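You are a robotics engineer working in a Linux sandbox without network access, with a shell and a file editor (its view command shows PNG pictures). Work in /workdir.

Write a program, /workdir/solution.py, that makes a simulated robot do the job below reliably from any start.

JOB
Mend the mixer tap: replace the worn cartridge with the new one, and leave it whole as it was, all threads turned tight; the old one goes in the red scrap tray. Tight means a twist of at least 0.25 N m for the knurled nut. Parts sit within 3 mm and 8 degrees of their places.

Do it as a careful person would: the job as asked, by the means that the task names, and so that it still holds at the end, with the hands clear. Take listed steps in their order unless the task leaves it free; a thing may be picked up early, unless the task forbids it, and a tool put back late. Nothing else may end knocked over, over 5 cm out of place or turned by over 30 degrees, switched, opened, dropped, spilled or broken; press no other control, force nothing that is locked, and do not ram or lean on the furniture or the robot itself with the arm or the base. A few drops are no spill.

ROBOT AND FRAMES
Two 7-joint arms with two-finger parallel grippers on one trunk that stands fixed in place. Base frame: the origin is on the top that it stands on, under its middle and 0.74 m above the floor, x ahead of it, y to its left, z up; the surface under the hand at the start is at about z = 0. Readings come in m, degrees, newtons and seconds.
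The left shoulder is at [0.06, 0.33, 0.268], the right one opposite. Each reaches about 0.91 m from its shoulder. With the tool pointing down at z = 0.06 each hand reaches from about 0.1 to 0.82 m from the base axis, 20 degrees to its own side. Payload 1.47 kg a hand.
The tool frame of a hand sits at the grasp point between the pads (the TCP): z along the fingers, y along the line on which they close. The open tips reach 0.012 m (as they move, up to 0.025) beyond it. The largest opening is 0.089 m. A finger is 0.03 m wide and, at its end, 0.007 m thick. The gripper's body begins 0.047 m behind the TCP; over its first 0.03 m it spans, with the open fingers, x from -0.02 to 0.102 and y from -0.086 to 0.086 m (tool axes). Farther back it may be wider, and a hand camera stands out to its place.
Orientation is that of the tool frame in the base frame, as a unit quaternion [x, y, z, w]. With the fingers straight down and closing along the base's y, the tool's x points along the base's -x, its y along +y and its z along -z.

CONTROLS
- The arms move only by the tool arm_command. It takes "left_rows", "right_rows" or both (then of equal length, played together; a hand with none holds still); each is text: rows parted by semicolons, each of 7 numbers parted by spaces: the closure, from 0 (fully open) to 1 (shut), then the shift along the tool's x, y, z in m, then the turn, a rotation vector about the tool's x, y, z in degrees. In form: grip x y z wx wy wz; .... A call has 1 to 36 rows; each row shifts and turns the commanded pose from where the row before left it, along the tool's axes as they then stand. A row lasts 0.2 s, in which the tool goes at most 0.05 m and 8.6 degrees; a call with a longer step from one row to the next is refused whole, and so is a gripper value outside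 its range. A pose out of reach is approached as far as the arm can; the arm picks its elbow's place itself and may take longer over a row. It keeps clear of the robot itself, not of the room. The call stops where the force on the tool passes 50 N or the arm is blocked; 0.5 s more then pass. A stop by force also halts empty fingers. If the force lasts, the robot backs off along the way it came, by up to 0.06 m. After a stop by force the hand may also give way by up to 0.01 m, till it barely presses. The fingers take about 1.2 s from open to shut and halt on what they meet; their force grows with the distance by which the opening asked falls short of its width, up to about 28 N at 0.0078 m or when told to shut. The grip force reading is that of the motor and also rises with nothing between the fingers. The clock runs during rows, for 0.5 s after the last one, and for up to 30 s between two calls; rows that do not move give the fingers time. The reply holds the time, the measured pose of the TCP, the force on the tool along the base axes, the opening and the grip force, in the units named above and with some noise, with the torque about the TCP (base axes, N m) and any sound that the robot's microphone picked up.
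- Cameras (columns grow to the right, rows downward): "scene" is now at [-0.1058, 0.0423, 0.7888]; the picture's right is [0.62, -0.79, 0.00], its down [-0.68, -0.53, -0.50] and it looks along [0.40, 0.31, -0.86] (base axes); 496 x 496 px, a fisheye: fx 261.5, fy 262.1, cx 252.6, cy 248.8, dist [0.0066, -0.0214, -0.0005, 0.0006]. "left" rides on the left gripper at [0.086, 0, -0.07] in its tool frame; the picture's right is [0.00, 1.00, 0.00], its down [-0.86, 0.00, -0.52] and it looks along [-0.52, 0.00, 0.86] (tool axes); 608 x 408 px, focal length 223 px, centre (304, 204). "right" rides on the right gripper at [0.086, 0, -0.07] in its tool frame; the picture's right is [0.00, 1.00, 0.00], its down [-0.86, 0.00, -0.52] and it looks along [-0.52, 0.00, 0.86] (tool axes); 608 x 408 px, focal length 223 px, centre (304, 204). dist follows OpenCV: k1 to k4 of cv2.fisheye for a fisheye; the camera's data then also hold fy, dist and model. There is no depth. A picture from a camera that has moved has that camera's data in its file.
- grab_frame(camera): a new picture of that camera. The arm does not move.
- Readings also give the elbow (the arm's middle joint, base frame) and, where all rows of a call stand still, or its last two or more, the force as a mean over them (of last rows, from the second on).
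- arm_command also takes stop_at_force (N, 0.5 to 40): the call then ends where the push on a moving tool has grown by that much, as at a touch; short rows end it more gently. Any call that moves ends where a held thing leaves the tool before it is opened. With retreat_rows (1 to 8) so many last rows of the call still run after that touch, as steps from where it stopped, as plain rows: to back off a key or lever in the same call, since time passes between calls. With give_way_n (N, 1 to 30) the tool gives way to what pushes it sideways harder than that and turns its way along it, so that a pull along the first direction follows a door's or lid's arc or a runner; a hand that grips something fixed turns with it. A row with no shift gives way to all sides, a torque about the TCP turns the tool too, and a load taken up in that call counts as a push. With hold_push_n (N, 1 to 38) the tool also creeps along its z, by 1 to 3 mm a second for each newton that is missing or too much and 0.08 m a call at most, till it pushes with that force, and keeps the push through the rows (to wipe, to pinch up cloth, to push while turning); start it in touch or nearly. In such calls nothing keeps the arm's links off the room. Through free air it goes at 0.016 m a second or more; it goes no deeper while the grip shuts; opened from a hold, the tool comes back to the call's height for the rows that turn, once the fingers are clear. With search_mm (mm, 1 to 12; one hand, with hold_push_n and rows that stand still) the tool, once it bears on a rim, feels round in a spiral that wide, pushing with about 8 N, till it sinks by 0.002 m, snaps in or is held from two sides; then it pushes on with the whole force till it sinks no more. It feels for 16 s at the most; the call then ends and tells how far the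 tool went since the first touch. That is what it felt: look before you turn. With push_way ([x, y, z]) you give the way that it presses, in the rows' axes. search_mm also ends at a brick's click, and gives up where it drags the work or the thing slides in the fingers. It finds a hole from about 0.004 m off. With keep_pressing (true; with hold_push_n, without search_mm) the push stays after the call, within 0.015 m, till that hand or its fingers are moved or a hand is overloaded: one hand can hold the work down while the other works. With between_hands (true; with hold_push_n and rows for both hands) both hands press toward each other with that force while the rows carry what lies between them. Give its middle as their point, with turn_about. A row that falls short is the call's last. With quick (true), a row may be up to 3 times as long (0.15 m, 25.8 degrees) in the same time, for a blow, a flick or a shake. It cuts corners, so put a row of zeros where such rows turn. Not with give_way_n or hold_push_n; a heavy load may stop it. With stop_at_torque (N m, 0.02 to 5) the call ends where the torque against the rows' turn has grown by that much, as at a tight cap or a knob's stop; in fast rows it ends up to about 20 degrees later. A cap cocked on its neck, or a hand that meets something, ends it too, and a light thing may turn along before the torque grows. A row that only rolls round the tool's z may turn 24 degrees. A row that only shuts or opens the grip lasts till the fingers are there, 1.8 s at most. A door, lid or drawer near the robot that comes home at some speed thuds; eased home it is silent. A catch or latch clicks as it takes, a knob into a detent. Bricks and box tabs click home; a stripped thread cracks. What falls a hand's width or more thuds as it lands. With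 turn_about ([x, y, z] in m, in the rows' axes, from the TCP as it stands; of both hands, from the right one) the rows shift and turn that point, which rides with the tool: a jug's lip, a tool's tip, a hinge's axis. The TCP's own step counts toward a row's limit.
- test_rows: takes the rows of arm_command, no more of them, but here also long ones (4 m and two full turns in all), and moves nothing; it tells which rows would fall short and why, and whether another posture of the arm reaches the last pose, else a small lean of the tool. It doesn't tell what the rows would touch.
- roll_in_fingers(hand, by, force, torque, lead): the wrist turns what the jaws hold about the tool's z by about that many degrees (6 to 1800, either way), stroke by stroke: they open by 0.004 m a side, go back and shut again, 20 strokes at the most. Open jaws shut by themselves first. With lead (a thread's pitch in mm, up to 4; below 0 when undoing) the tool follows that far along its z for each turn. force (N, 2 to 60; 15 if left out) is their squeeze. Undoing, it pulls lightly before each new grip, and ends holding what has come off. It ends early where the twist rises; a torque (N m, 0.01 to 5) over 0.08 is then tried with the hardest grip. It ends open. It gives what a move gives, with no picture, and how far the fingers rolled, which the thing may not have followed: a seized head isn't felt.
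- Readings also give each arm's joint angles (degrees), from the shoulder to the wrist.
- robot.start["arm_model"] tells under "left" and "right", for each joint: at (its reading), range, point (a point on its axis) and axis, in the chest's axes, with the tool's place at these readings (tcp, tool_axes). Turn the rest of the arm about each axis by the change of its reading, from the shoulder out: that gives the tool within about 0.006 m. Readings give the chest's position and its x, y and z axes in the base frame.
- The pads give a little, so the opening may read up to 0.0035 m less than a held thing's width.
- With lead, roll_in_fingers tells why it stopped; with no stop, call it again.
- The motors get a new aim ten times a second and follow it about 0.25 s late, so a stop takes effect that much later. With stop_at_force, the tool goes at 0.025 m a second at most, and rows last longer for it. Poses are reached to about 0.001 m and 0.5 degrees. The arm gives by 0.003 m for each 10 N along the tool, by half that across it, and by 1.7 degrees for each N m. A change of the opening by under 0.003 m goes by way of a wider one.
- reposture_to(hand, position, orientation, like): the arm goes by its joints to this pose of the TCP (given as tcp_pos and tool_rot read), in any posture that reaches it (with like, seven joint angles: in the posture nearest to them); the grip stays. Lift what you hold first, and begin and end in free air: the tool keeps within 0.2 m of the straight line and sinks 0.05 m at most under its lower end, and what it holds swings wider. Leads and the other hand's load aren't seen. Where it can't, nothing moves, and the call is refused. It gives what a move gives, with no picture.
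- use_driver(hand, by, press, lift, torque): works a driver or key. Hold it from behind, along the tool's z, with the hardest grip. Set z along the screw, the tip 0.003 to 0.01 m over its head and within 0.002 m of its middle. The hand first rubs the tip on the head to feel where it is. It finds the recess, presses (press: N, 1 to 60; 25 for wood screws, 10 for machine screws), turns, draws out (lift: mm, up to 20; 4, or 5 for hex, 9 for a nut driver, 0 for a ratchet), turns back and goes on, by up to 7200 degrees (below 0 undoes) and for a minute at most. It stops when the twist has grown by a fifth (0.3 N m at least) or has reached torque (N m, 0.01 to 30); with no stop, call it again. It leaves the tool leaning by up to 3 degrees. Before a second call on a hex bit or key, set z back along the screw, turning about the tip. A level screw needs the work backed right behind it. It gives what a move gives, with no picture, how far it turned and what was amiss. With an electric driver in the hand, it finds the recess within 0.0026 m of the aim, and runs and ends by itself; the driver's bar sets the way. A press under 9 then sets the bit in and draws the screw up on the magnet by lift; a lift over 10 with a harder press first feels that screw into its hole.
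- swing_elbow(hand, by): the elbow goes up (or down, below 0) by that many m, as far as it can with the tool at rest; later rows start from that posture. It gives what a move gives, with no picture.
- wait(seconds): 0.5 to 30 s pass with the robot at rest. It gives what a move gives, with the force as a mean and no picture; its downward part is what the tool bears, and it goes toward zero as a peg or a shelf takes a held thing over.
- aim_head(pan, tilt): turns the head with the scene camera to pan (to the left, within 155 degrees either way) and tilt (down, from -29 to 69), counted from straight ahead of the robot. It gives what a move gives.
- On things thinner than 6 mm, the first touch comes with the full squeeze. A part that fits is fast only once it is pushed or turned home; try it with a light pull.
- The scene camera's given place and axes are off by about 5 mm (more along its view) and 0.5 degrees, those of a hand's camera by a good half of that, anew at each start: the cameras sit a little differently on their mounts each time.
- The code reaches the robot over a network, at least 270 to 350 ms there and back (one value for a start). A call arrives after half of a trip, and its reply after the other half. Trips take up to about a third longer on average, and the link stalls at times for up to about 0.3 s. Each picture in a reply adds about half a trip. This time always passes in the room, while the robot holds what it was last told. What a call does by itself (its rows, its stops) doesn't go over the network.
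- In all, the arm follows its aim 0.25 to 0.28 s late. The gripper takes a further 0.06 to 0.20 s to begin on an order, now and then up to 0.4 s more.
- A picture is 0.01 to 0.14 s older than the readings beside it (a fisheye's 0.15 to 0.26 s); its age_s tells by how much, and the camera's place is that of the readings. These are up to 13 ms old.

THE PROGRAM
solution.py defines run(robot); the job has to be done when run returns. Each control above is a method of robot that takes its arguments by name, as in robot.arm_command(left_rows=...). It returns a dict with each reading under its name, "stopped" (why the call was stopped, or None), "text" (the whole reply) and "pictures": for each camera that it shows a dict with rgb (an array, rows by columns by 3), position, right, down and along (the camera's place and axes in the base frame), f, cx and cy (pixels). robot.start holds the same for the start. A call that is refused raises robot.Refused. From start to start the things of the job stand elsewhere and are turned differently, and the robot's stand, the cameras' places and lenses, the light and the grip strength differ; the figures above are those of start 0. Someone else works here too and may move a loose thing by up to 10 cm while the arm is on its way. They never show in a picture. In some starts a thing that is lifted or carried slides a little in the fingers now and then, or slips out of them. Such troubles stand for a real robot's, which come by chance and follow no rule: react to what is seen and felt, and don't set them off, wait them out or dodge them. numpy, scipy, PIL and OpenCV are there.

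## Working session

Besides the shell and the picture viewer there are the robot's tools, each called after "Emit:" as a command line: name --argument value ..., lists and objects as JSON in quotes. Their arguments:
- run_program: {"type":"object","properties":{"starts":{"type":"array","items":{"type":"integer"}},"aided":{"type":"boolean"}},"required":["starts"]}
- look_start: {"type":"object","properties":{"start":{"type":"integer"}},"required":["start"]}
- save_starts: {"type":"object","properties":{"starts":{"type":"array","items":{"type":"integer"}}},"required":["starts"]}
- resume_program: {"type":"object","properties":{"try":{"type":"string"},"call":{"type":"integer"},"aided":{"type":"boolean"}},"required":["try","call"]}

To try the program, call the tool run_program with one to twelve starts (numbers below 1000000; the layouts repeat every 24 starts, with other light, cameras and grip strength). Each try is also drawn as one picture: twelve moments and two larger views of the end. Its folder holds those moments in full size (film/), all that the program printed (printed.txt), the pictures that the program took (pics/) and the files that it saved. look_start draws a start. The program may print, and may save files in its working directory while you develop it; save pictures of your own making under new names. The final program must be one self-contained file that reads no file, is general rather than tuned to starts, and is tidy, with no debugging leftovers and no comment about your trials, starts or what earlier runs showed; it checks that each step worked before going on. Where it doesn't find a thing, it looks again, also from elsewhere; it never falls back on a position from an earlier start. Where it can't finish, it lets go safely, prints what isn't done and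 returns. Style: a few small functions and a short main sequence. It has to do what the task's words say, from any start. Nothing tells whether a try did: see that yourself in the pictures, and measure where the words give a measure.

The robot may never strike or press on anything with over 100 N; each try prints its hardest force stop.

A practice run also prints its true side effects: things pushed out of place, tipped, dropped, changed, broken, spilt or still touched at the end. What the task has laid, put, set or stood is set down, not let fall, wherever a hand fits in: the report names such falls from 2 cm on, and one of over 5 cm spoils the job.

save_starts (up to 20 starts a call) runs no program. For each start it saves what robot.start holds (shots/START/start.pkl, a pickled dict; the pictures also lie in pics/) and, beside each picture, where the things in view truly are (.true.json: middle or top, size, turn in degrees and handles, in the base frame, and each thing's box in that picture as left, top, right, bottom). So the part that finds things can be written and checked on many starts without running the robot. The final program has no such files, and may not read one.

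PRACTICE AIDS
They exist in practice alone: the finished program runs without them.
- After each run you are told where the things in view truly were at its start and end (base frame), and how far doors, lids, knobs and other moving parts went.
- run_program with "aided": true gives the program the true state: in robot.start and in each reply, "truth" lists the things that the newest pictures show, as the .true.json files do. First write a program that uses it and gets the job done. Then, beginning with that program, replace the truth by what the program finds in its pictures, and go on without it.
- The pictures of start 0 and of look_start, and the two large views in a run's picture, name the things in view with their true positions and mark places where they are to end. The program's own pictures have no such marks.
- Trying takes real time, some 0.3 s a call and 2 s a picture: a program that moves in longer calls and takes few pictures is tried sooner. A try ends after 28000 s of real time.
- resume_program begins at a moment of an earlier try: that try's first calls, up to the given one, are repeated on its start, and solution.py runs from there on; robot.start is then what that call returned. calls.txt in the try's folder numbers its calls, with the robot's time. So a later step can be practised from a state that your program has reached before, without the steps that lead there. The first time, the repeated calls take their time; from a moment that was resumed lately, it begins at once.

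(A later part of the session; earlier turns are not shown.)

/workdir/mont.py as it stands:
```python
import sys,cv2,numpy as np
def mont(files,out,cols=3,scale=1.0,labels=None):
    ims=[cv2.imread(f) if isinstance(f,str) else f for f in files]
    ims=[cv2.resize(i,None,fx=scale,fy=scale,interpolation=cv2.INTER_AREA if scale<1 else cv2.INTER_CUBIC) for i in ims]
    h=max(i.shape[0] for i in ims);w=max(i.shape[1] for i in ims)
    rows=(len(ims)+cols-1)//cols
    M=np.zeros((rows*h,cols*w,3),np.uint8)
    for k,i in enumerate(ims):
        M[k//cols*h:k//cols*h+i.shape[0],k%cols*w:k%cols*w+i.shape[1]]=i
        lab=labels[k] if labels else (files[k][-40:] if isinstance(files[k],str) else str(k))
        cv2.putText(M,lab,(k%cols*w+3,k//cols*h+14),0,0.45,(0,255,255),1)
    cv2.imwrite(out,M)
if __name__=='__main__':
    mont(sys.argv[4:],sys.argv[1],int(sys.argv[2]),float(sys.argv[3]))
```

View /workdir/v/m.png

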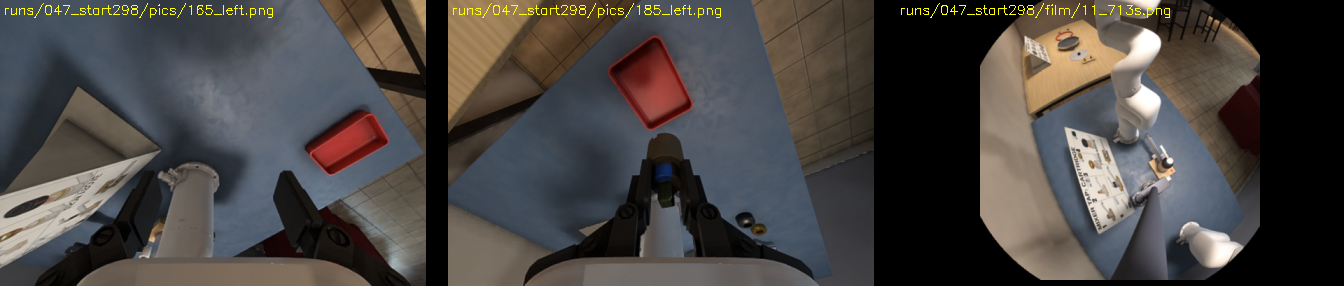

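```bash
cd /workdir && F=$(ls runs/047_start298/pics/*.png | awk -F/ '{n=substr($4,1,3)+0; if(n>185) print}' | head -2); echo $F; python3 mont.py v/m.png 2 0.8 $F
```

```text
runs/047_start298/pics/196_left.png runs/047_start298/pics/197_left.png
```

View /workdir/v/m.png

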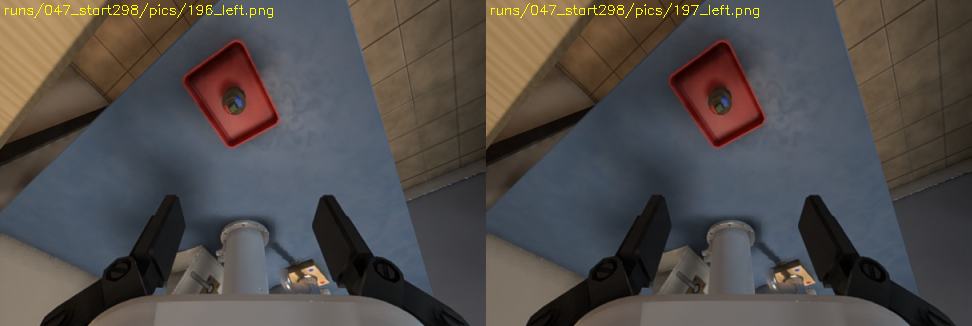

